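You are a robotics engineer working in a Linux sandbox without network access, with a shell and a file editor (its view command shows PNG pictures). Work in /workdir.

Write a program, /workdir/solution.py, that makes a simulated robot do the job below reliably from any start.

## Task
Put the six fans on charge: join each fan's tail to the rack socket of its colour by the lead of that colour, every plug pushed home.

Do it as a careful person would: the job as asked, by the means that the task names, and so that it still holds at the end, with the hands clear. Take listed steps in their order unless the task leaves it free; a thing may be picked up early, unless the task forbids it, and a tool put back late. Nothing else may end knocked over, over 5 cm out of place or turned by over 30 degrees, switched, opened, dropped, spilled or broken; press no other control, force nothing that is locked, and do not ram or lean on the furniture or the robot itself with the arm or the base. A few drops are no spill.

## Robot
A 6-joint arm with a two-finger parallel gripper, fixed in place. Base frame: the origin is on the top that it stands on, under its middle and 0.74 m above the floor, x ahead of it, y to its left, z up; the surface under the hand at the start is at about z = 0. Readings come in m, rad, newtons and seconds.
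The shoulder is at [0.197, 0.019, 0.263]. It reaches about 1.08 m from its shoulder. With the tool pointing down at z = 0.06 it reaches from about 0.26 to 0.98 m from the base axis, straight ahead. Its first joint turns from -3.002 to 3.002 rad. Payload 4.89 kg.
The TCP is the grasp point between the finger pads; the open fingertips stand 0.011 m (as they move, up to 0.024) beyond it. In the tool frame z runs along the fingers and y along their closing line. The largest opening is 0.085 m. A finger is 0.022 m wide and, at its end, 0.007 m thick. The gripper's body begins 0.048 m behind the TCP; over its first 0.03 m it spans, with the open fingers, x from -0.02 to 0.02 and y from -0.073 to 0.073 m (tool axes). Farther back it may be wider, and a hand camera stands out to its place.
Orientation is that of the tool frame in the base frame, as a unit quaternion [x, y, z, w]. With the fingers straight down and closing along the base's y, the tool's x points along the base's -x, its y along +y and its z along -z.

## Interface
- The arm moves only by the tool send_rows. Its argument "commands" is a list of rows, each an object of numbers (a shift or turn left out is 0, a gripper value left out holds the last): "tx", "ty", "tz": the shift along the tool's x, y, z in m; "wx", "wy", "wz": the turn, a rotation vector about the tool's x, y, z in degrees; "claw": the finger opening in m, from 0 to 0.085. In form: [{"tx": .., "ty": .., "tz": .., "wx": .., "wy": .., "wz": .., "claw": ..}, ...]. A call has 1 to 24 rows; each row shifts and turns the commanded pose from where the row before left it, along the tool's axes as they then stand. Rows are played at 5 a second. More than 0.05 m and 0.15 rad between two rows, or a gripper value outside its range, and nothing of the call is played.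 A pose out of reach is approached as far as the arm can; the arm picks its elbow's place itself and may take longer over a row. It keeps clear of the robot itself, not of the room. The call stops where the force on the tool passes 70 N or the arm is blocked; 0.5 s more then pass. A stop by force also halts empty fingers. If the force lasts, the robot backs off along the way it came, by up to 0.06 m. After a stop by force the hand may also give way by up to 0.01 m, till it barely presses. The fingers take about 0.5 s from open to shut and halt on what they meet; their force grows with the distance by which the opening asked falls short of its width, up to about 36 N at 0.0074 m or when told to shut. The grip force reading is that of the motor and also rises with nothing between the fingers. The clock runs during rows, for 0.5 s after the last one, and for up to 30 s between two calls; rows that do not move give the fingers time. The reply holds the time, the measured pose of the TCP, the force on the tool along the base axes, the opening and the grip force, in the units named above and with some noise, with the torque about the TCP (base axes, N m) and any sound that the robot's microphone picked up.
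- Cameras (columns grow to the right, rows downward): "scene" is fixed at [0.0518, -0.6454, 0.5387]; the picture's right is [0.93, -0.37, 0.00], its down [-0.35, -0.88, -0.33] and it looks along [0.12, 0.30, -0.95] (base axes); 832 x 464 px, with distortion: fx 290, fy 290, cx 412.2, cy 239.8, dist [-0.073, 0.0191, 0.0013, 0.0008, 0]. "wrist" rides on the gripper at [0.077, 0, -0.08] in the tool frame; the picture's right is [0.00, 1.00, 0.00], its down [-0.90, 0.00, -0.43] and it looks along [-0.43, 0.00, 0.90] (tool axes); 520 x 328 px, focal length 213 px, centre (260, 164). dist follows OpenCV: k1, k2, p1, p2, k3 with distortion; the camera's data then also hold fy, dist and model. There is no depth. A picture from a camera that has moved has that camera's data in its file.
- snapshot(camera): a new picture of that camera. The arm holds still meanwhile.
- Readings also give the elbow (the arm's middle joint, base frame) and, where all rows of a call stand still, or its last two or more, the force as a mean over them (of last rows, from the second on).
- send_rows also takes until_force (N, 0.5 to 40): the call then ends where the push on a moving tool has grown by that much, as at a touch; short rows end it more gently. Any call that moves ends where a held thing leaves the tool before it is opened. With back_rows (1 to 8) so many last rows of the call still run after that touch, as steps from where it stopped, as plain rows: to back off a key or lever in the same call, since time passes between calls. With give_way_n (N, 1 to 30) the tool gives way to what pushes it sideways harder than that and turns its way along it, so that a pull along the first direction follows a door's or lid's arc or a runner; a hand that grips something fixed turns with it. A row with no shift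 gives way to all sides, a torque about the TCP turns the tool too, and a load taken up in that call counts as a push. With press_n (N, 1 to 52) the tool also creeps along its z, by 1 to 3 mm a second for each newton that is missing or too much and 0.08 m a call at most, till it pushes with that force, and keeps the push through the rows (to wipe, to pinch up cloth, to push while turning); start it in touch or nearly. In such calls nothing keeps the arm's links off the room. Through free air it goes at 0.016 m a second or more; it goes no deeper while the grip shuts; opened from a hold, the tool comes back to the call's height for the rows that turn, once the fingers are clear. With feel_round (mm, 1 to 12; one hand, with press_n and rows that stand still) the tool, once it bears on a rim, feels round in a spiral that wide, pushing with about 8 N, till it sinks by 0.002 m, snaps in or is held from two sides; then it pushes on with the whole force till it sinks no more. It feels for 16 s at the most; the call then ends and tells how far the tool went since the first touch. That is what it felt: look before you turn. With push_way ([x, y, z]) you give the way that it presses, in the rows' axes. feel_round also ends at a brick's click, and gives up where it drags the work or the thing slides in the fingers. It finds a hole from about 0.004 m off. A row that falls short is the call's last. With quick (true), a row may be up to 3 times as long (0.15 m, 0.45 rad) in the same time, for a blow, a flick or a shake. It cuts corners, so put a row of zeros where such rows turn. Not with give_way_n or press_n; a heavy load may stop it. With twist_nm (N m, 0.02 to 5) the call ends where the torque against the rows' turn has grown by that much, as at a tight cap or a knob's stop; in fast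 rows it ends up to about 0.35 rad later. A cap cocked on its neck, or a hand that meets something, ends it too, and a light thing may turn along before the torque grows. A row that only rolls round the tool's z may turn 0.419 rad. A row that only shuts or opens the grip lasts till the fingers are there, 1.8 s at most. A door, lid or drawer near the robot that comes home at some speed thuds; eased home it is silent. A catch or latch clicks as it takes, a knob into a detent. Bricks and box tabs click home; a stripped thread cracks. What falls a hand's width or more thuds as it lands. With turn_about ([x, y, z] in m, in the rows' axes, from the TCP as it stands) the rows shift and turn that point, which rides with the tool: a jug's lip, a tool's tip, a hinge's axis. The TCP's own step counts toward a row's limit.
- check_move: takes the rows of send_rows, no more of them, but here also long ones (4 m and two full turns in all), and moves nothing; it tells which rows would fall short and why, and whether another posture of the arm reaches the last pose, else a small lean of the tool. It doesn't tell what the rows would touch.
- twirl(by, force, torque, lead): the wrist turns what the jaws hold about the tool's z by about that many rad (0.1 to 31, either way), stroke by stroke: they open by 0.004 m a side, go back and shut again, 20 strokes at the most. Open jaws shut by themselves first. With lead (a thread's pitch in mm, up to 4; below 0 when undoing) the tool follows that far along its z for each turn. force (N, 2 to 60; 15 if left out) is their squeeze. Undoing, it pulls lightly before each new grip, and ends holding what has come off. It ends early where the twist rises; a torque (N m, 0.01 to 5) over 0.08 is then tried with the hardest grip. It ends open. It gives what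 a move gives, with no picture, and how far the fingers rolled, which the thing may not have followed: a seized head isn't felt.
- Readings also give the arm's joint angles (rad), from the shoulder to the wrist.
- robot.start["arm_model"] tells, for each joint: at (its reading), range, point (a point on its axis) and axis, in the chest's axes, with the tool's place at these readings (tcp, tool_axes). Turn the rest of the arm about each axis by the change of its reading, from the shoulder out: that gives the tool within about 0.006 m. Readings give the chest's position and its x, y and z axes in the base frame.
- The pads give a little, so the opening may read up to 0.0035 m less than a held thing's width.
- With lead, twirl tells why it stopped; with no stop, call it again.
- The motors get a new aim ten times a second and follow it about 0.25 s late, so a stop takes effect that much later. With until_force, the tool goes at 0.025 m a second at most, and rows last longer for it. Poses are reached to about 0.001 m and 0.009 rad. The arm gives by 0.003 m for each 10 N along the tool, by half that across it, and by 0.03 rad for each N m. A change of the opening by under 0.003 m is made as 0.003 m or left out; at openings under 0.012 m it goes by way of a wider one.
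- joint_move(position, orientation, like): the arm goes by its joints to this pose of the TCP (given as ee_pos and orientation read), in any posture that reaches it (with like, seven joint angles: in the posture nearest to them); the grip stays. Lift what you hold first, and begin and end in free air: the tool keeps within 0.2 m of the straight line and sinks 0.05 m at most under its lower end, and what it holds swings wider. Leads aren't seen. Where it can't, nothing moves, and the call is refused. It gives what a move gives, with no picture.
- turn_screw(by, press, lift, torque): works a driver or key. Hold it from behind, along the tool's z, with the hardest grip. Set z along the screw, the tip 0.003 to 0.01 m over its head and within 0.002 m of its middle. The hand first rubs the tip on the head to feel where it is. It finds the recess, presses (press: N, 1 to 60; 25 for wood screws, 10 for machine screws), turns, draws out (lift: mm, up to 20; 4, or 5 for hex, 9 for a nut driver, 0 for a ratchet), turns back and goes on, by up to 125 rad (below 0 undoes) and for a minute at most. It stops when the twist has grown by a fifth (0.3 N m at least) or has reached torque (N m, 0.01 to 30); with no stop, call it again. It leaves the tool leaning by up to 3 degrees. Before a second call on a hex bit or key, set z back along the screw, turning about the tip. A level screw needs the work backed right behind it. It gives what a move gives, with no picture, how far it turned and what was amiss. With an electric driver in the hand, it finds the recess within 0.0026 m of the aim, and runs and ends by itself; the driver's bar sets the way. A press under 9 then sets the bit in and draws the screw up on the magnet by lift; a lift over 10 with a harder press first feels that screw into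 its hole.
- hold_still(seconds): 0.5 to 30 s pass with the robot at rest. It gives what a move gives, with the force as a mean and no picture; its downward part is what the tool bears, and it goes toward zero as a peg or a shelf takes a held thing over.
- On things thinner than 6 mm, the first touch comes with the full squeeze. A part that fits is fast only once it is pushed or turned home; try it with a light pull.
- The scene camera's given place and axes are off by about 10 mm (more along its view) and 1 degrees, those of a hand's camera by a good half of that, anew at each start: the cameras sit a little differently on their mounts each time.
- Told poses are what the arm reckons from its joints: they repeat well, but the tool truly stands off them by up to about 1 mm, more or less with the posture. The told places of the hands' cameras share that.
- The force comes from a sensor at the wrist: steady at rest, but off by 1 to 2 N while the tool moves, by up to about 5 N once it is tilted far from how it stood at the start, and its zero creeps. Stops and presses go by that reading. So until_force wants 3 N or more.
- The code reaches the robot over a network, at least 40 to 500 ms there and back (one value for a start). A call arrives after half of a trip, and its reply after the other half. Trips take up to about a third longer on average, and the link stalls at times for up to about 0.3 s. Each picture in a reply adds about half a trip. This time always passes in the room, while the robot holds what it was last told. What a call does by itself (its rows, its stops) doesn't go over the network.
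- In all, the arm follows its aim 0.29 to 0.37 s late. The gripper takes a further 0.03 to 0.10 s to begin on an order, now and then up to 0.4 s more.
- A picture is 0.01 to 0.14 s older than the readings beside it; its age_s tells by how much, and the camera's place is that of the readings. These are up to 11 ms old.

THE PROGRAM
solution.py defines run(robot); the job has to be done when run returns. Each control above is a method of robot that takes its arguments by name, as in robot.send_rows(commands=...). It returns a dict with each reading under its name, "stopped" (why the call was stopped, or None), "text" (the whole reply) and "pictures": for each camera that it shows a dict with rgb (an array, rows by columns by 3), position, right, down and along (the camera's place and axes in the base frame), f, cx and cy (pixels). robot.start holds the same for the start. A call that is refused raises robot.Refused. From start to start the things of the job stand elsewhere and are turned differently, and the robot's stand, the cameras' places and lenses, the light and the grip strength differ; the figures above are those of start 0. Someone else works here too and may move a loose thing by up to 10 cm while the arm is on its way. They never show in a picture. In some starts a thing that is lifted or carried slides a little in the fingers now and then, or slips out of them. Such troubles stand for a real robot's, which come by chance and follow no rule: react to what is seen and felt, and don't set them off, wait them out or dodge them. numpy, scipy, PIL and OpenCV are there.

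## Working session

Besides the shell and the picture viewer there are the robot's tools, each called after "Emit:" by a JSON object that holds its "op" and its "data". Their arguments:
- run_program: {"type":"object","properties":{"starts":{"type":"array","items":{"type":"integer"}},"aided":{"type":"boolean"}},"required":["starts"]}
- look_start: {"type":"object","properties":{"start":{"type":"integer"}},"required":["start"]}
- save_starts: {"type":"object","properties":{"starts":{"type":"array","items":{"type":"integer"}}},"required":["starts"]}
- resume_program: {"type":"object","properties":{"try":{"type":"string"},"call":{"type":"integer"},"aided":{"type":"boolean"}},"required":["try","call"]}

Start 0 reads:
time_s: 0.0
ee_pos: [0.2687, -0.5243, 0.2779]
orientation: [-0.001, 1.0, 0.0, 0.0]
contact_force: [0.0, 0.0, 0.0]
ft_torque: [0.0, 0.0, 0.0]
finger_gap: 0.0852
grasp_force: 0.1
joint angles: [-1.433, 0.213, 0.0, 1.775, 1.988, 1.571, -1.433]
elbow: [0.079, -0.088, 0.678]
chest position: [-0.0, 0.0001, 0.263]
chest axes: [[1.0, 0.0004, 0.0], [-0.0004, 1.0, 0.0], [0.0, 0.0, 1.0]]
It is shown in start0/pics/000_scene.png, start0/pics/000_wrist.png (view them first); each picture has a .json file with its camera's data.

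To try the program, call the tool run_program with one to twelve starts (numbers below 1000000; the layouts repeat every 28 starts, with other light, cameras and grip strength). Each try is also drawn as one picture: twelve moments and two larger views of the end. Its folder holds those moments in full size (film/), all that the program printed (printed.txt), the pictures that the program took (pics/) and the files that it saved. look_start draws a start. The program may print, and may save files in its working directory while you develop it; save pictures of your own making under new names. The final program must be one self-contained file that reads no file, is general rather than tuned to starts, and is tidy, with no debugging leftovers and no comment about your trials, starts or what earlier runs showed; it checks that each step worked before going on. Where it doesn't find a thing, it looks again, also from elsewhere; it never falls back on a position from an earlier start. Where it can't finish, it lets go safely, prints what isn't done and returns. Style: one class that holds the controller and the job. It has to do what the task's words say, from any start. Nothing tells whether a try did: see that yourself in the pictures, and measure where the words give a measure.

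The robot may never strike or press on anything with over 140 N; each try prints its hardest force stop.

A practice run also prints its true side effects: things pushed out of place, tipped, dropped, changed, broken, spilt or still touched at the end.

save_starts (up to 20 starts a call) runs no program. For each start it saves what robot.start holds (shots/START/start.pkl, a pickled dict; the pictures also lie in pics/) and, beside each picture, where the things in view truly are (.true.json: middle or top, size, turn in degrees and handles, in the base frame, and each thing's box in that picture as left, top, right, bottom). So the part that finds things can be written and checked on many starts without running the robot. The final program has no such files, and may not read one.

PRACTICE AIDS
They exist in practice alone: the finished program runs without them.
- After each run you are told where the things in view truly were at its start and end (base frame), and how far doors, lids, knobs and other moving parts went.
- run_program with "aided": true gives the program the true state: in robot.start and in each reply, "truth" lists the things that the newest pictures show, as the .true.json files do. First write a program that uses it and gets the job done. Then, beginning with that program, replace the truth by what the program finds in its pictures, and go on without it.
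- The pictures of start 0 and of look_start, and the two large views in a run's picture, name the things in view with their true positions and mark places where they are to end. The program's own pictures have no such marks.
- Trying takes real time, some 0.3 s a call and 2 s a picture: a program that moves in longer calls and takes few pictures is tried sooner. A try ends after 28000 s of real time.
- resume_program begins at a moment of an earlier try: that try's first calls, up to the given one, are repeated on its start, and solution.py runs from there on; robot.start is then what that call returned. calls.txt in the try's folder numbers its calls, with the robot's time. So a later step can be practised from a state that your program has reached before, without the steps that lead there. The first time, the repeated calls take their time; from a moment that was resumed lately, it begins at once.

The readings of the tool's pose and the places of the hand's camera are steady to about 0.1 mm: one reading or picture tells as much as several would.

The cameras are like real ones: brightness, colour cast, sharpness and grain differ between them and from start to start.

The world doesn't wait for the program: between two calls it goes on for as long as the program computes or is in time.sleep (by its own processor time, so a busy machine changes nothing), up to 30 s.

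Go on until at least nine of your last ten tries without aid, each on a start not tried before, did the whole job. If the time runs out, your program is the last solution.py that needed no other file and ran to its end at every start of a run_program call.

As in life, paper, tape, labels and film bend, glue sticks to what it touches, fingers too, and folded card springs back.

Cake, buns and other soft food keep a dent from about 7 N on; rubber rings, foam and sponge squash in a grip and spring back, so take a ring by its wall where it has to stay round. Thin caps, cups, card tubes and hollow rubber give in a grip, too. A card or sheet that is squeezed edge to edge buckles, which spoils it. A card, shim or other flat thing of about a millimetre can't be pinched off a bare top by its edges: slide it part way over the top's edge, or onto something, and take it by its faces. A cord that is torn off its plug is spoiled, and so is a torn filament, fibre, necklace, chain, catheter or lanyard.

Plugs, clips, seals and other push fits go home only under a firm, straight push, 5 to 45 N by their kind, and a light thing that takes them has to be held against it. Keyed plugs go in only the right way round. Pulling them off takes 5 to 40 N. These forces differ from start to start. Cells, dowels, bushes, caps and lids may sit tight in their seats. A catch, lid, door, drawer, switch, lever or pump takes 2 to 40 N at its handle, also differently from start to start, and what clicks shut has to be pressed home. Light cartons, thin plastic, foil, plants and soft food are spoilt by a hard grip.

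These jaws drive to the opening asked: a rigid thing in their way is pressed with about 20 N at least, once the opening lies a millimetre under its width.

```bash
cd /workdir; ls -laR . | head -50; cat start0/pics/*.json; nproc; free -g; python3 -c "import cv2, scipy, numpy; print(cv2.__version__, scipy.__version__, numpy.__version__)"
```

```text
.:
total 16
drwxr-xr-x  4 agent agent 4096 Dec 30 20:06 .
drwxr-xr-x 22 root  root  4096 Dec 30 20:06 ..
drwxr-xr-x  2 agent agent 4096 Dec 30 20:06 pics
drwxr-xr-x  3 agent agent 4096 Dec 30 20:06 start0

./pics:
total 8
drwxr-xr-x 2 agent agent 4096 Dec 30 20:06 .
drwxr-xr-x 4 agent agent 4096 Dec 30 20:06 ..

./start0:
total 12
drwxr-xr-x 3 agent agent 4096 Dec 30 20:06 .
drwxr-xr-x 4 agent agent 4096 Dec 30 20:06 ..
drwxr-xr-x 2 agent agent 4096 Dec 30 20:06 pics

./start0/pics:
total 900
drwxr-xr-x 2 agent agent   4096 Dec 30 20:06 .
drwxr-xr-x 3 agent agent   4096 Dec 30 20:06 ..
-rw-r--r-- 1 agent agent    275 Jan  1  1970 000_scene.json
-rw-r--r-- 1 agent agent 596713 Jan  1  1970 000_scene.png
-rw-r--r-- 1 agent agent    198 Jan  1  1970 000_wrist.json
-rw-r--r-- 1 agent agent 305256 Jan  1  1970 000_wrist.png
{"position": [0.0518, -0.6454, 0.5387], "right": [0.9294, -0.369, 0.0], "down": [-0.3489, -0.8787, -0.3257], "along": [0.1202, 0.3027, -0.9455], "f": 290.0, "cx": 412.2, "cy": 239.8, "fy": 290.0, "dist": [-0.073, 0.0191, 0.0013, 0.0008, 0], "model": "radial", "age_s": 0.047}{"position": [0.1918, -0.5242, 0.3575], "right": [-0.0015, 1.0, -0.0016], "down": [0.9021, 0.0019, 0.4317], "along": [0.4317, -0.0007, -0.9021], "f": 212.8, "cx": 260.0, "cy": 164.0, "age_s": 0.028}2
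               total        used        free      shared  buff/cache   available
Mem:               3           0           3           0           0           3
Swap:              0           0           0
4.12.0 1.16.1 2.3.5
```

View /workdir/start0/pics/000_scene.png

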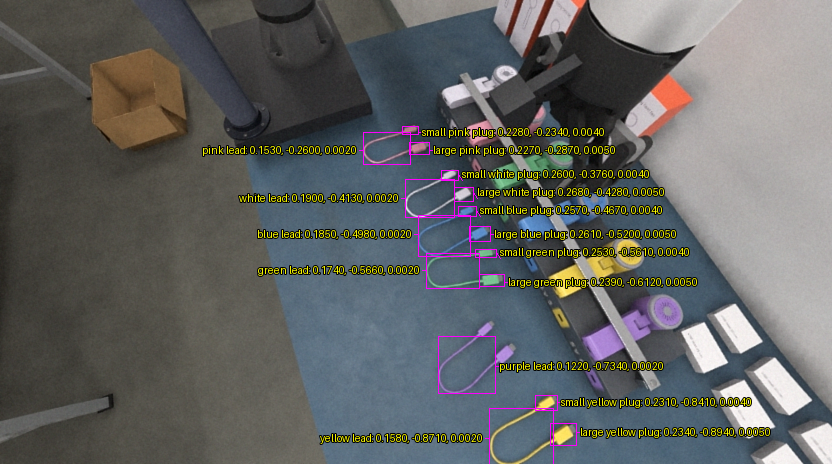

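View /workdir/start0/pics/000_wrist.png

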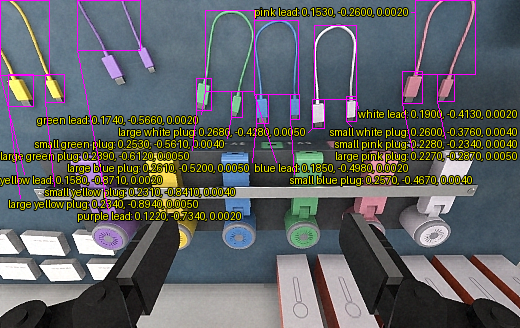

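Emit:
{"op": "save_starts", "data": {"starts": [0,1,2,3,4,5,6,7,8,9,10,11,12,13,14,15,16,17,18,19]}}

```text
shots/0: start.pkl, pics/000_scene.true.json, pics/000_wrist.true.json
shots/1: start.pkl, pics/000_scene.true.json, pics/000_wrist.true.json
shots/2: start.pkl, pics/000_scene.true.json, pics/000_wrist.true.json
shots/3: start.pkl, pics/000_scene.true.json, pics/000_wrist.true.json
shots/4: start.pkl, pics/000_scene.true.json, pics/000_wrist.true.json
shots/5: start.pkl, pics/000_scene.true.json, pics/000_wrist.true.json
shots/6: start.pkl, pics/000_scene.true.json, pics/000_wrist.true.json
shots/7: start.pkl, pics/000_scene.true.json, pics/000_wrist.true.json
shots/8: start.pkl, pics/000_scene.true.json, pics/000_wrist.true.json
shots/9: start.pkl, pics/000_scene.true.json, pics/000_wrist.true.json
shots/10: start.pkl, pics/000_scene.true.json, pics/000_wrist.true.json
shots/11: start.pkl, pics/000_scene.true.json, pics/000_wrist.true.json
shots/12: start.pkl, pics/000_scene.true.json, pics/000_wrist.true.json
shots/13: start.pkl, pics/000_scene.true.json, pics/000_wrist.true.json
shots/14: start.pkl, pics/000_scene.true.json, pics/000_wrist.true.json
shots/15: start.pkl, pics/000_scene.true.json, pics/000_wrist.true.json
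shots/16: start.pkl, pics/000_scene.true.json, pics/000_wrist.true.json
shots/17: start.pkl, pics/000_scene.true.json, pics/000_wrist.true.json
shots/18: start.pkl, pics/000_scene.true.json, pics/000_wrist.true.json
shots/19: start.pkl, pics/000_scene.true.json, pics/000_wrist.true.json
```

Emit:
{"op": "look_start", "data": {"start": 1}}

```text
time_s: 0.0
ee_pos: [-0.1012, -0.7695, 0.2846]
orientation: [-0.001, 1.0, 0.0, 0.0]
contact_force: [0.0, 0.0, 0.0]
ft_torque: [0.0, 0.0, 0.0]
finger_gap: 0.0852
grasp_force: 0.0
joint angles: [-1.95, 0.738, 0.0, 0.963, 1.702, 1.571, -1.951]
elbow: [-0.039, -0.2679, 0.578]
chest position: [0.0002, -0.0001, 0.2629]
chest axes: [[1.0, 0.0004, 0.0], [-0.0004, 1.0, 0.0], [0.0, 0.0, 1.0]]
pictures: runs/002_start1/pics/000_scene.png, runs/002_start1/pics/000_wrist.png
```

```bash
cd /workdir; ls -R shots/0; cat shots/0/pics/000_scene.true.json; echo; cat shots/0/pics/000_wrist.true.json; python3 -c "
import pickle
d=pickle.load(open('shots/0/start.pkl','rb'))
for k,v in d.items():
    if k!='pictures': print(k,v)
for k,v in d['pictures'].items():
    print(k,{a:(b if a!='rgb' else b.shape) for a,b in v.items()})
"
```

```text
shots/0:
pics
start.pkl

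shots/0/pics:
000_scene.json
000_scene.png
000_scene.true.json
000_wrist.json
000_wrist.png
000_wrist.true.json
{"time_s": 0.0, "things": [{"name": "white lead", "centre": [0.19, -0.413, 0.002], "corners": [[0.155, -0.396, 0.002], [0.159, -0.438, 0.002], [0.247, -0.431, 0.005], [0.242, -0.378, 0.004]], "top_z": 0.005, "box": [405, 179, 454, 217]}, {"name": "small white plug", "centre": [0.26, -0.376, 0.004], "size": [0.013, 0.008, 0.04], "yaw": -81.0, "tilt": 90, "foot_top_z": [0.0, 0.008], "box": [441, 170, 458, 180]}, {"name": "large white plug", "centre": [0.268, -0.428, 0.005], "size": [0.018, 0.009, 0.047], "yaw": -81.0, "tilt": 90, "foot_top_z": [0.0, 0.009], "box": [454, 187, 473, 201]}, {"name": "pink lead", "centre": [0.153, -0.26, 0.002], "corners": [[0.121, -0.283, 0.002], [0.205, -0.287, 0.005], [0.209, -0.234, 0.004], [0.116, -0.24, 0.002]], "top_z": 0.005, "box": [363, 132, 410, 164]}, {"name": "small pink plug", "centre": [0.228, -0.234, 0.004], "size": [0.013, 0.008, 0.04], "yaw": -90.0, "tilt": 90, "foot_top_z": [0.0, 0.008], "box": [402, 126, 418, 134]}, {"name": "large pink plug", "centre": [0.227, -0.287, 0.005], "size": [0.018, 0.009, 0.047], "yaw": -90.0, "tilt": 90, "foot_top_z": [0.0, 0.009], "box": [409, 142, 429, 154]}, {"name": "green lead", "centre": [0.174, -0.566, 0.002], "corners": [[0.135, -0.577, 0.002], [0.218, -0.606, 0.005], [0.235, -0.556, 0.004], [0.148, -0.536, 0.002]], "top_z": 0.005, "box": [426, 253, 479, 288]}, {"name": "small green plug", "centre": [0.253, -0.561, 0.004], "size": [0.013, 0.008, 0.04], "yaw": -105.0, "tilt": 90, "foot_top_z": [0.0, 0.008], "box": [475, 249, 496, 257]}, {"name": "large green plug", "centre": [0.239, -0.612, 0.005], "size": [0.018, 0.009, 0.047], "yaw": -105.0, "tilt": 90, "foot_top_z": [0.0, 0.009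], "box": [479, 274, 504, 286]}, {"name": "blue lead", "centre": [0.185, -0.498, 0.002], "corners": [[0.147, -0.481, 0.002], [0.154, -0.524, 0.002], [0.239, -0.521, 0.005], [0.239, -0.468, 0.004]], "top_z": 0.005, "box": [418, 215, 470, 256]}, {"name": "small blue plug", "centre": [0.257, -0.467, 0.004], "size": [0.013, 0.008, 0.04], "yaw": -86.0, "tilt": 90, "foot_top_z": [0.0, 0.008], "box": [458, 206, 476, 216]}, {"name": "large blue plug", "centre": [0.261, -0.52, 0.005], "size": [0.018, 0.009, 0.047], "yaw": -86.0, "tilt": 90, "foot_top_z": [0.0, 0.009], "box": [469, 226, 490, 241]}, {"name": "yellow lead", "centre": [0.158, -0.871, 0.002], "corners": [[0.121, -0.854, 0.002], [0.119, -0.888, 0.002], [0.212, -0.895, 0.005], [0.213, -0.842, 0.004]], "top_z": 0.005, "box": [489, 408, 553, 466]}, {"name": "small yellow plug", "centre": [0.231, -0.841, 0.004], "size": [0.013, 0.008, 0.04], "yaw": -86.0, "tilt": 90, "foot_top_z": [0.0, 0.008], "box": [535, 395, 557, 410]}, {"name": "large yellow plug", "centre": [0.234, -0.894, 0.005], "size": [0.018, 0.009, 0.047], "yaw": -86.0, "tilt": 90, "foot_top_z": [0.0, 0.009], "box": [550, 423, 576, 445]}, {"name": "purple lead", "centre": [0.122, -0.734, 0.002], "corners": [[0.082, -0.725, 0.002], [0.091, -0.761, 0.002], [0.18, -0.746, 0.005], [0.17, -0.694, 0.004]], "top_z": 0.005, "box": [438, 336, 495, 393]}]}
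{"time_s": 0.0, "things": [{"name": "white lead", "centre": [0.19, -0.413, 0.002], "corners": [[0.155, -0.396, 0.002], [0.159, -0.438, 0.002], [0.247, -0.431, 0.005], [0.242, -0.378, 0.004]], "top_z": 0.005, "box": [314, 25, 356, 99]}, {"name": "small white plug", "centre": [0.26, -0.376, 0.004], "size": [0.013, 0.008, 0.04], "yaw": -81.0, "tilt": 90, "foot_top_z": [0.0, 0.008], "box": [346, 96, 356, 121]}, {"name": "large white plug", "centre": [0.268, -0.428, 0.005], "size": [0.018, 0.009, 0.047], "yaw": -81.0, "tilt": 90, "foot_top_z": [0.0, 0.009], "box": [312, 99, 324, 128]}, {"name": "pink lead", "centre": [0.153, -0.26, 0.002], "corners": [[0.121, -0.283, 0.002], [0.205, -0.287, 0.005], [0.209, -0.234, 0.004], [0.116, -0.24, 0.002]], "top_z": 0.005, "box": [415, 0, 475, 74]}, {"name": "small pink plug", "centre": [0.228, -0.234, 0.004], "size": [0.013, 0.008, 0.04], "yaw": -90.0, "tilt": 90, "foot_top_z": [0.0, 0.008], "box": [437, 74, 454, 101]}, {"name": "large pink plug", "centre": [0.227, -0.287, 0.005], "size": [0.018, 0.009, 0.047], "yaw": -90.0, "tilt": 90, "foot_top_z": [0.0, 0.009], "box": [402, 71, 422, 103]}, {"name": "green lead", "centre": [0.174, -0.566, 0.002], "corners": [[0.135, -0.577, 0.002], [0.218, -0.606, 0.005], [0.235, -0.556, 0.004], [0.148, -0.536, 0.002]], "top_z": 0.005, "box": [205, 10, 254, 91]}, {"name": "small green plug", "centre": [0.253, -0.561, 0.004], "size": [0.013, 0.008, 0.04], "yaw": -105.0, "tilt": 90, "foot_top_z": [0.0, 0.008], "box": [231, 91, 242, 117]}, {"name": "large green plug", "centre": [0.239, -0.612, 0.005], "size": [0.018, 0.009, 0.047], "yaw": -105.0, "tilt": 90, "foot_top_z": [0.0, 0.009], "box": [196, 78, 211, 110]}, {"name": "blue lead", "centre": [0.185, -0.498, 0.002], "corners": [[0.147, -0.481, 0.002],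 [0.154, -0.524, 0.002], [0.239, -0.521, 0.005], [0.239, -0.468, 0.004]], "top_z": 0.005, "box": [254, 20, 298, 94]}, {"name": "small blue plug", "centre": [0.257, -0.467, 0.004], "size": [0.013, 0.008, 0.04], "yaw": -86.0, "tilt": 90, "foot_top_z": [0.0, 0.008], "box": [290, 94, 299, 119]}, {"name": "large blue plug", "centre": [0.261, -0.52, 0.005], "size": [0.018, 0.009, 0.047], "yaw": -86.0, "tilt": 90, "foot_top_z": [0.0, 0.009], "box": [256, 94, 268, 123]}, {"name": "yellow lead", "centre": [0.158, -0.871, 0.002], "corners": [[0.121, -0.854, 0.002], [0.119, -0.888, 0.002], [0.212, -0.895, 0.005], [0.213, -0.842, 0.004]], "top_z": 0.005, "box": [0, 0, 49, 75]}, {"name": "small yellow plug", "centre": [0.231, -0.841, 0.004], "size": [0.013, 0.008, 0.04], "yaw": -86.0, "tilt": 90, "foot_top_z": [0.0, 0.008], "box": [45, 74, 64, 102]}, {"name": "large yellow plug", "centre": [0.234, -0.894, 0.005], "size": [0.018, 0.009, 0.047], "yaw": -86.0, "tilt": 90, "foot_top_z": [0.0, 0.009], "box": [8, 74, 33, 106]}, {"name": "purple lead", "centre": [0.122, -0.734, 0.002], "corners": [[0.082, -0.725, 0.002], [0.091, -0.761, 0.002], [0.18, -0.746, 0.005], [0.17, -0.694, 0.004]], "top_z": 0.005, "box": [77, 0, 140, 50]}]}stopped None
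text time_s: 0.0
ee_pos: [0.2687, -0.5243, 0.2779]
orientation: [-0.001, 1.0, 0.0, 0.0]
contact_force: [0.0, 0.0, 0.0]
ft_torque: [0.0, 0.0, 0.0]
finger_gap: 0.0852
grasp_force: 0.1
joint angles: [-1.433, 0.213, 0.0, 1.775, 1.988, 1.571, -1.433]
elbow: [0.079, -0.088, 0.678]
chest position: [-0.0, 0.0001, 0.263]
chest axes: [[1.0, 0.0004, 0.0], [-0.0004, 1.0, 0.0], [0.0, 0.0, 1.0]]
time_s 0.0
ee_pos [0.2687, -0.5243, 0.2779]
orientation [-0.001, 1.0, 0.0, 0.0]
contact_force [0.0, 0.0, 0.0]
ft_torque [0.0, 0.0, 0.0]
finger_gap 0.0852
grasp_force 0.1
joint angles [-1.433, 0.213, 0.0, 1.775, 1.988, 1.571, -1.433]
elbow [0.079, -0.088, 0.678]
chest position [-0.0, 0.0001, 0.263]
chest axes [[1.0, 0.0004, 0.0], [-0.0004, 1.0, 0.0], [0.0, 0.0, 1.0]]
arm_model {'at': [-1.43222, 0.21293, 0.0, 1.77465, 1.98723, 1.5708, -1.43309], 'range': [[-2.96706, 2.96706], [-1.65806, 1.95477], [0.0, 0.0], [0.03491, 2.86234], [-1.15192, 4.76475], [-2.96706, 2.96706], [-3.05433, 3.05433]], 'point': [[0.06, 0.0, 0.0], [0.1967, 0.0191, 0.0], [0.1967, 0.0191, 0.0], [0.0793, -0.088, 0.4154], [0.1289, -0.443, 0.2568], [0.2547, -0.4254, 0.2568], [0.2685, -0.5244, 0.1567]], 'axis': [[0.0, 0.0, 1.0], [0.9904, 0.1382, 0.0], [0.0, 0.0, 0.0], [0.9904, 0.1382, 0.0], [-0.9904, -0.1382, 0.0], [-0.1382, 0.9904, 0.0002], [0.0, 0.0002, -1.0]], 'slides': [False, False, False, False, False, False, False], 'tcp': [0.2685, -0.5244, 0.0147], 'tool_axes': [[-1.0, -0.0009, 0.0], [-0.0009, 1.0, 0.0002], [0.0, 0.0002, -1.0]]}
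scene {'position': array([ 0.0518, -0.6454,  0.5387]), 'right': array([ 0.9294, -0.369 ,  0.    ]), 'down': array([-0.3489, -0.8787, -0.3257]), 'along': array([ 0.1202,  0.3027, -0.9455]), 'f': 290.0, 'cx': 412.2, 'cy': 239.8, 'fy': 290.0, 'dist': array([-0.073 ,  0.0191,  0.0013,  0.0008,  0.    ]), 'model': 'radial', 'age_s': 0.047, 'rgb': (464, 832, 3)}
wrist {'position': array([ 0.1918, -0.5242,  0.3575]), 'right': array([-0.0015,  1.    , -0.0016]), 'down': array([0.9021, 0.0019, 0.4317]), 'along': array([ 4.317e-01, -7.000e-04, -9.021e-01]), 'f': 212.8, 'cx': 260.0, 'cy': 164.0, 'age_s': 0.028, 'rgb': (328, 520, 3)}
```

View /workdir/runs/002_start1/pics/000_scene.png

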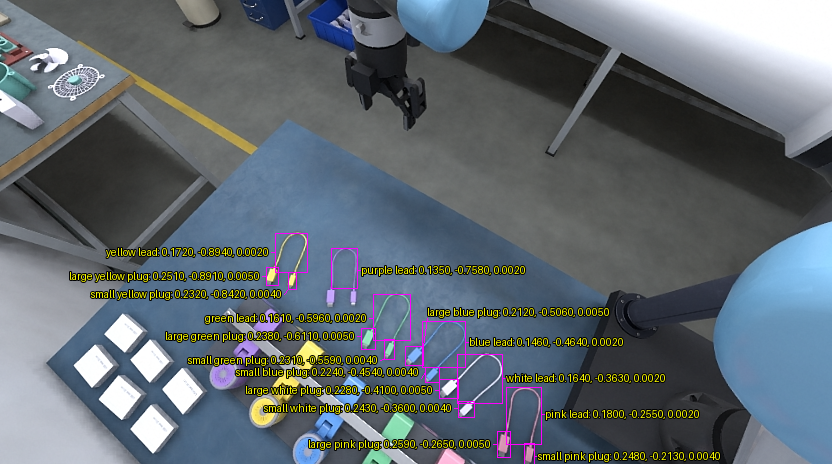

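View /workdir/runs/002_start1/pics/000_wrist.png

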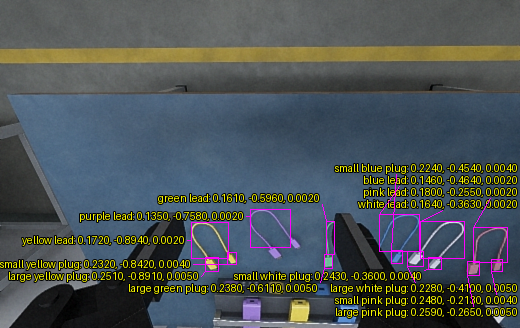

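Emit:
{"op": "save_starts", "data": {"starts": [20,21,22,23,24,25,26,27]}}

```text
shots/20: start.pkl, pics/000_scene.true.json, pics/000_wrist.true.json
shots/21: start.pkl, pics/000_scene.true.json, pics/000_wrist.true.json
shots/22: start.pkl, pics/000_scene.true.json, pics/000_wrist.true.json
shots/23: start.pkl, pics/000_scene.true.json, pics/000_wrist.true.json
shots/24: start.pkl, pics/000_scene.true.json, pics/000_wrist.true.json
shots/25: start.pkl, pics/000_scene.true.json, pics/000_wrist.true.json
shots/26: start.pkl, pics/000_scene.true.json, pics/000_wrist.true.json
shots/27: start.pkl, pics/000_scene.true.json, pics/000_wrist.true.json
```

```bash
cd /workdir; mkdir -p dev; cat > dev/mont.py <<'E'
import pickle, numpy as np, cv2, json
ims=[];w=[]
names=set()
for s in range(28):
    d=pickle.load(open(f'shots/{s}/start.pkl','rb'))
    p=d['pictures']
    print(s,d['ee_pos'],d['orientation'],p['scene']['position'],p['scene']['rgb'].shape,round(p['scene']['f']),p['wrist']['rgb'].shape,p['wrist']['f'],p['wrist'].get('dist'), np.round(p['wrist']['position']-np.array(d['ee_pos']),4), d['chest position'], d['arm_model']['point'][0])
    a=cv2.resize(p['scene']['rgb'],(624,348),interpolation=cv2.INTER_AREA).copy();cv2.putText(a,str(s),(5,25),0,0.8,(255,255,0),2);ims.append(a)
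    a=cv2.resize(p['wrist']['rgb'],(520,328)).copy();cv2.putText(a,str(s),(5,25),0,0.8,(255,255,0),2);w.append(a)
    for c in ['scene','wrist']:
        for t in json.load(open(f'shots/{s}/pics/000_{c}.true.json'))['things']: names.add(t['name'])
print(names)
for k in range(0,28,9):
    for nm,L in (('s',ims),('w',w)):
        l=L[k:k+9]; l=l+[np.zeros_like(l[0])]*(9-len(l))
        cv2.imwrite(f'dev/m_{nm}{k}.png',np.vstack([np.hstack(l[i:i+3]) for i in (0,3,6)])[...,::-1])
E
python3 dev/mont.py
```

```text
0 [0.2687, -0.5243, 0.2779] [-0.001, 1.0, 0.0, 0.0] [ 0.0518 -0.6454  0.5387] (464, 832, 3) 290 (328, 520, 3) 212.8 None [-0.0769  0.0001  0.0796] [-0.0, 0.0001, 0.263] [0.06, 0.0, 0.0]
1 [-0.1012, -0.7695, 0.2846] [-0.001, 1.0, 0.0, 0.0] [ 0.2151 -0.5033  0.6991] (464, 832, 3) 300 (328, 520, 3) 212.8 None [-0.0771 -0.0001  0.08  ] [0.0002, -0.0001, 0.2629] [0.06, 0.0, 0.0]
2 [0.6058, -0.1055, 0.2656] [0.0, 1.0, 0.0, 0.0] [0.3957 0.4862 0.549 ] (464, 832, 3) 354 (328, 520, 3) 212.8 None [-0.0775  0.0002  0.0798] [-0.0001, -0.0001, 0.263] [0.06, 0.0, 0.0]
3 [0.526, -0.2962, 0.2693] [0.0, 1.0, 0.0, 0.0] [ 0.0592 -0.5012  0.5411] (464, 832, 3) 339 (328, 520, 3) 212.8 None [-0.0772  0.      0.0799] [0.0001, 0.0002, 0.2631] [0.06, 0.0, 0.0]
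4 [0.3951, -0.3247, 0.32] [0.0, 1.0, 0.0, 0.0] [ 0.3963 -0.6455  0.6991] (464, 832, 3) 398 (328, 520, 3) 212.8 None [-0.0772  0.0005  0.08  ] [0.0, 0.0001, 0.2631] [0.06, 0.0, 0.0]
5 [0.0556, 0.4517, 0.3393] [0.0, 1.0, 0.0, 0.0] [0.3904 0.4985 0.5414] (464, 832, 3) 318 (328, 520, 3) 212.8 None [-0.0772 -0.0003  0.0797] [-0.0, 0.0, 0.263] [0.06, 0.0, 0.0]
6 [0.534, -0.3181, 0.321] [0.0, 1.0, 0.0, 0.0] [ 0.3942 -0.6462  0.6996] (464, 832, 3) 296 (328, 520, 3) 212.8 None [-0.077  -0.0003  0.0799] [0.0001, 0.0, 0.263] [0.06, 0.0, 0.0]
7 [0.55, 0.3225, 0.3597] [-0.001, 1.0, 0.0, 0.001] [ 0.3995 -0.4852  0.5503] (464, 832, 3) 318 (328, 520, 3) 212.8 None [-0.0764 -0.0002  0.0795] [-0.0012, -0.0, 0.2629] [0.06, 0.0, 0.0]
8 [0.0865, 0.5091, 0.359] [0.001, 1.0, 0.0, 0.0] [0.3924 0.6514 0.7006] (464, 832, 3) 332 (328, 520, 3) 212.8 None [-0.0773 -0.0002  0.0798] [-0.0, -0.0001, 0.263] [0.06, 0.0, 0.0]
9 [-0.0305, -0.5759, 0.3624] [-0.001, 1.0, 0.0, 0.0] [ 0.2161 -0.4992  0.6984] (464, 832, 3) 356 (328, 520, 3) 212.8 None [-0.0768  0.0004  0.08  ] [0.0001, -0.0001, 0.2631] [0.06, 0.0, 0.0]
10 [0.5027, -0.2207, 0.3541] [0.0, 1.0, -0.001, 0.0] [ 0.0559 -0.4958  0.6998] (464, 832, 3) 283 (328, 520, 3) 212.8 None [-0.0769 -0.0002  0.0801] [0.0001, -0.0001, 0.263] [0.06, 0.0, 0.0]
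11 [0.0129, 0.6351, 0.316] [0.0, 1.0, 0.0, 0.0] [0.3986 0.6544 0.6986] (464, 832, 3) 279 (328, 520, 3) 212.8 None [-0.0771  0.      0.0799] [0.0, 0.0002, 0.2631] [0.06, 0.0, 0.0]
12 [0.1919, -0.4365, 0.3137] [0.001, 1.0, 0.001, 0.0] [ 0.3971 -0.5024  0.6984] (464, 832, 3) 279 (328, 520, 3) 212.8 None [-0.0766  0.0005  0.08  ] [-0.0001, -0.0, 0.263] [0.06, 0.0, 0.0]
13 [0.4448, -0.4664, 0.2916] [-0.001, 1.0, 0.0, 0.0] [0.407  0.6384 0.707 ] (464, 832, 3) 416 (328, 520, 3) 212.8 None [-0.0767  0.      0.0797] [-0.0, 0.0001, 0.263] [0.06, 0.0, 0.0]
14 [0.1606, -0.521, 0.2879] [0.0, 1.0, 0.0, 0.0] [ 0.3972 -0.5002  0.6982] (464, 832, 3) 322 (328, 520, 3) 212.8 None [-0.0772 -0.0003  0.0798] [-0.0, 0.0, 0.263] [0.06, 0.0, 0.0]
15 [0.1391, -0.4845, 0.2935] [-0.004, 1.0, 0.0, -0.002] [ 0.3991 -0.6488  0.698 ] (464, 832, 3) 305 (328, 520, 3) 212.8 None [-0.0763 -0.0002  0.0802] [0.0001, 0.0001, 0.263] [0.06, 0.0, 0.0]
16 [-0.1835, -0.7537, 0.3497] [-0.001, 1.0, 0.0, 0.0] [ 0.046  -0.5007  0.6982] (464, 832, 3) 279 (328, 520, 3) 212.8 None [-0.0766 -0.0003  0.0783] [0.0001, -0.0, 0.2629] [0.06, 0.0, 0.0]
17 [0.4379, 0.3108, 0.2645] [0.0, 1.0, 0.0, -0.001] [0.055  0.5027 0.699 ] (464, 832, 3) 329 (328, 520, 3) 212.8 None [-0.0773  0.0002  0.0801] [0.0, -0.0001, 0.2629] [0.06, 0.0, 0.0]
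18 [0.295, 0.3901, 0.3195] [-0.001, 1.0, -0.001, 0.0] [0.0495 0.6457 0.6985] (464, 832, 3) 345 (328, 520, 3) 212.8 None [-0.077  -0.0003  0.0796] [0.0001, 0.0, 0.2629] [0.06, 0.0, 0.0]
19 [0.5075, 0.3187, 0.2683] [-0.001, 1.0, 0.001, 0.0] [0.0543 0.643  0.7004] (464, 832, 3) 328 (328, 520, 3) 212.8 None [-0.0767 -0.0003  0.0797] [-0.0001, 0.0002, 0.263] [0.06, 0.0, 0.0]
20 [0.3231, 0.3295, 0.3125] [0.0, 1.0, 0.0, 0.0] [ 0.3905 -0.4888  0.5495] (464, 832, 3) 354 (328, 520, 3) 212.8 None [-0.0766  0.0001  0.0797] [-0.0, -0.0001, 0.2631] [0.06, 0.0, 0.0]
21 [-0.0276, 0.6104, 0.3649] [0.001, 1.0, 0.0, 0.0] [0.0526 0.645  0.699 ] (464, 832, 3) 311 (328, 520, 3) 212.8 None [-0.0773  0.0004  0.0799] [0.0002, 0.0, 0.2632] [0.06, 0.0, 0.0]
22 [0.4383, -0.3466, 0.3424] [0.0, 1.0, 0.0, 0.0] [ 0.2202 -0.4991  0.698 ] (464, 832, 3) 336 (328, 520, 3) 212.8 None [-0.0766  0.0003  0.0799] [0.0, -0.0, 0.263] [0.06, 0.0, 0.0]
23 [0.3706, 0.3395, 0.2833] [0.0, 1.0, 0.0, 0.0] [ 0.2094 -0.4936  0.705 ] (464, 832, 3) 279 (328, 520, 3) 212.8 None [-0.0773  0.0002  0.0797] [0.0001, -0.0001, 0.2629] [0.06, 0.0, 0.0]
24 [-0.1839, -0.7536, 0.3411] [-0.001, 1.0, 0.0, 0.0] [ 0.2131 -0.6513  0.6977] (464, 832, 3) 279 (328, 520, 3) 212.8 None [-0.0766 -0.0005  0.0799] [0.0, -0.0, 0.2631] [0.06, 0.0, 0.0]
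25 [0.3385, -0.2913, 0.3347] [-0.001, 1.0, 0.0, 0.001] [ 0.2222 -0.6453  0.6994] (464, 832, 3) 299 (328, 520, 3) 212.8 None [-0.0774 -0.0007  0.0796] [-0.0001, -0.0, 0.263] [0.06, 0.0, 0.0]
26 [0.5085, -0.0761, 0.3105] [0.0, 1.0, 0.0, 0.0] [0.4023 0.4885 0.5446] (464, 832, 3) 396 (328, 520, 3) 212.8 None [-0.0766 -0.0003  0.0802] [0.0001, -0.0002, 0.263] [0.06, 0.0, 0.0]
27 [-0.0966, 0.6171, 0.2735] [0.0, 1.0, 0.001, 0.0] [ 0.3904 -0.6435  0.7034] (464, 832, 3) 379 (328, 520, 3) 212.8 None [-0.0778  0.      0.0797] [0.0, -0.0001, 0.2629] [0.06, 0.0, 0.0]
{'yellow lead', 'small pink plug', 'small green plug', 'small yellow plug', 'small purple plug', 'blue lead', 'white lead', 'small blue plug', 'large blue plug', 'pink lead', 'large green plug', 'large yellow plug', 'purple lead', 'large pink plug', 'small white plug', 'green lead', 'large white plug'}
```

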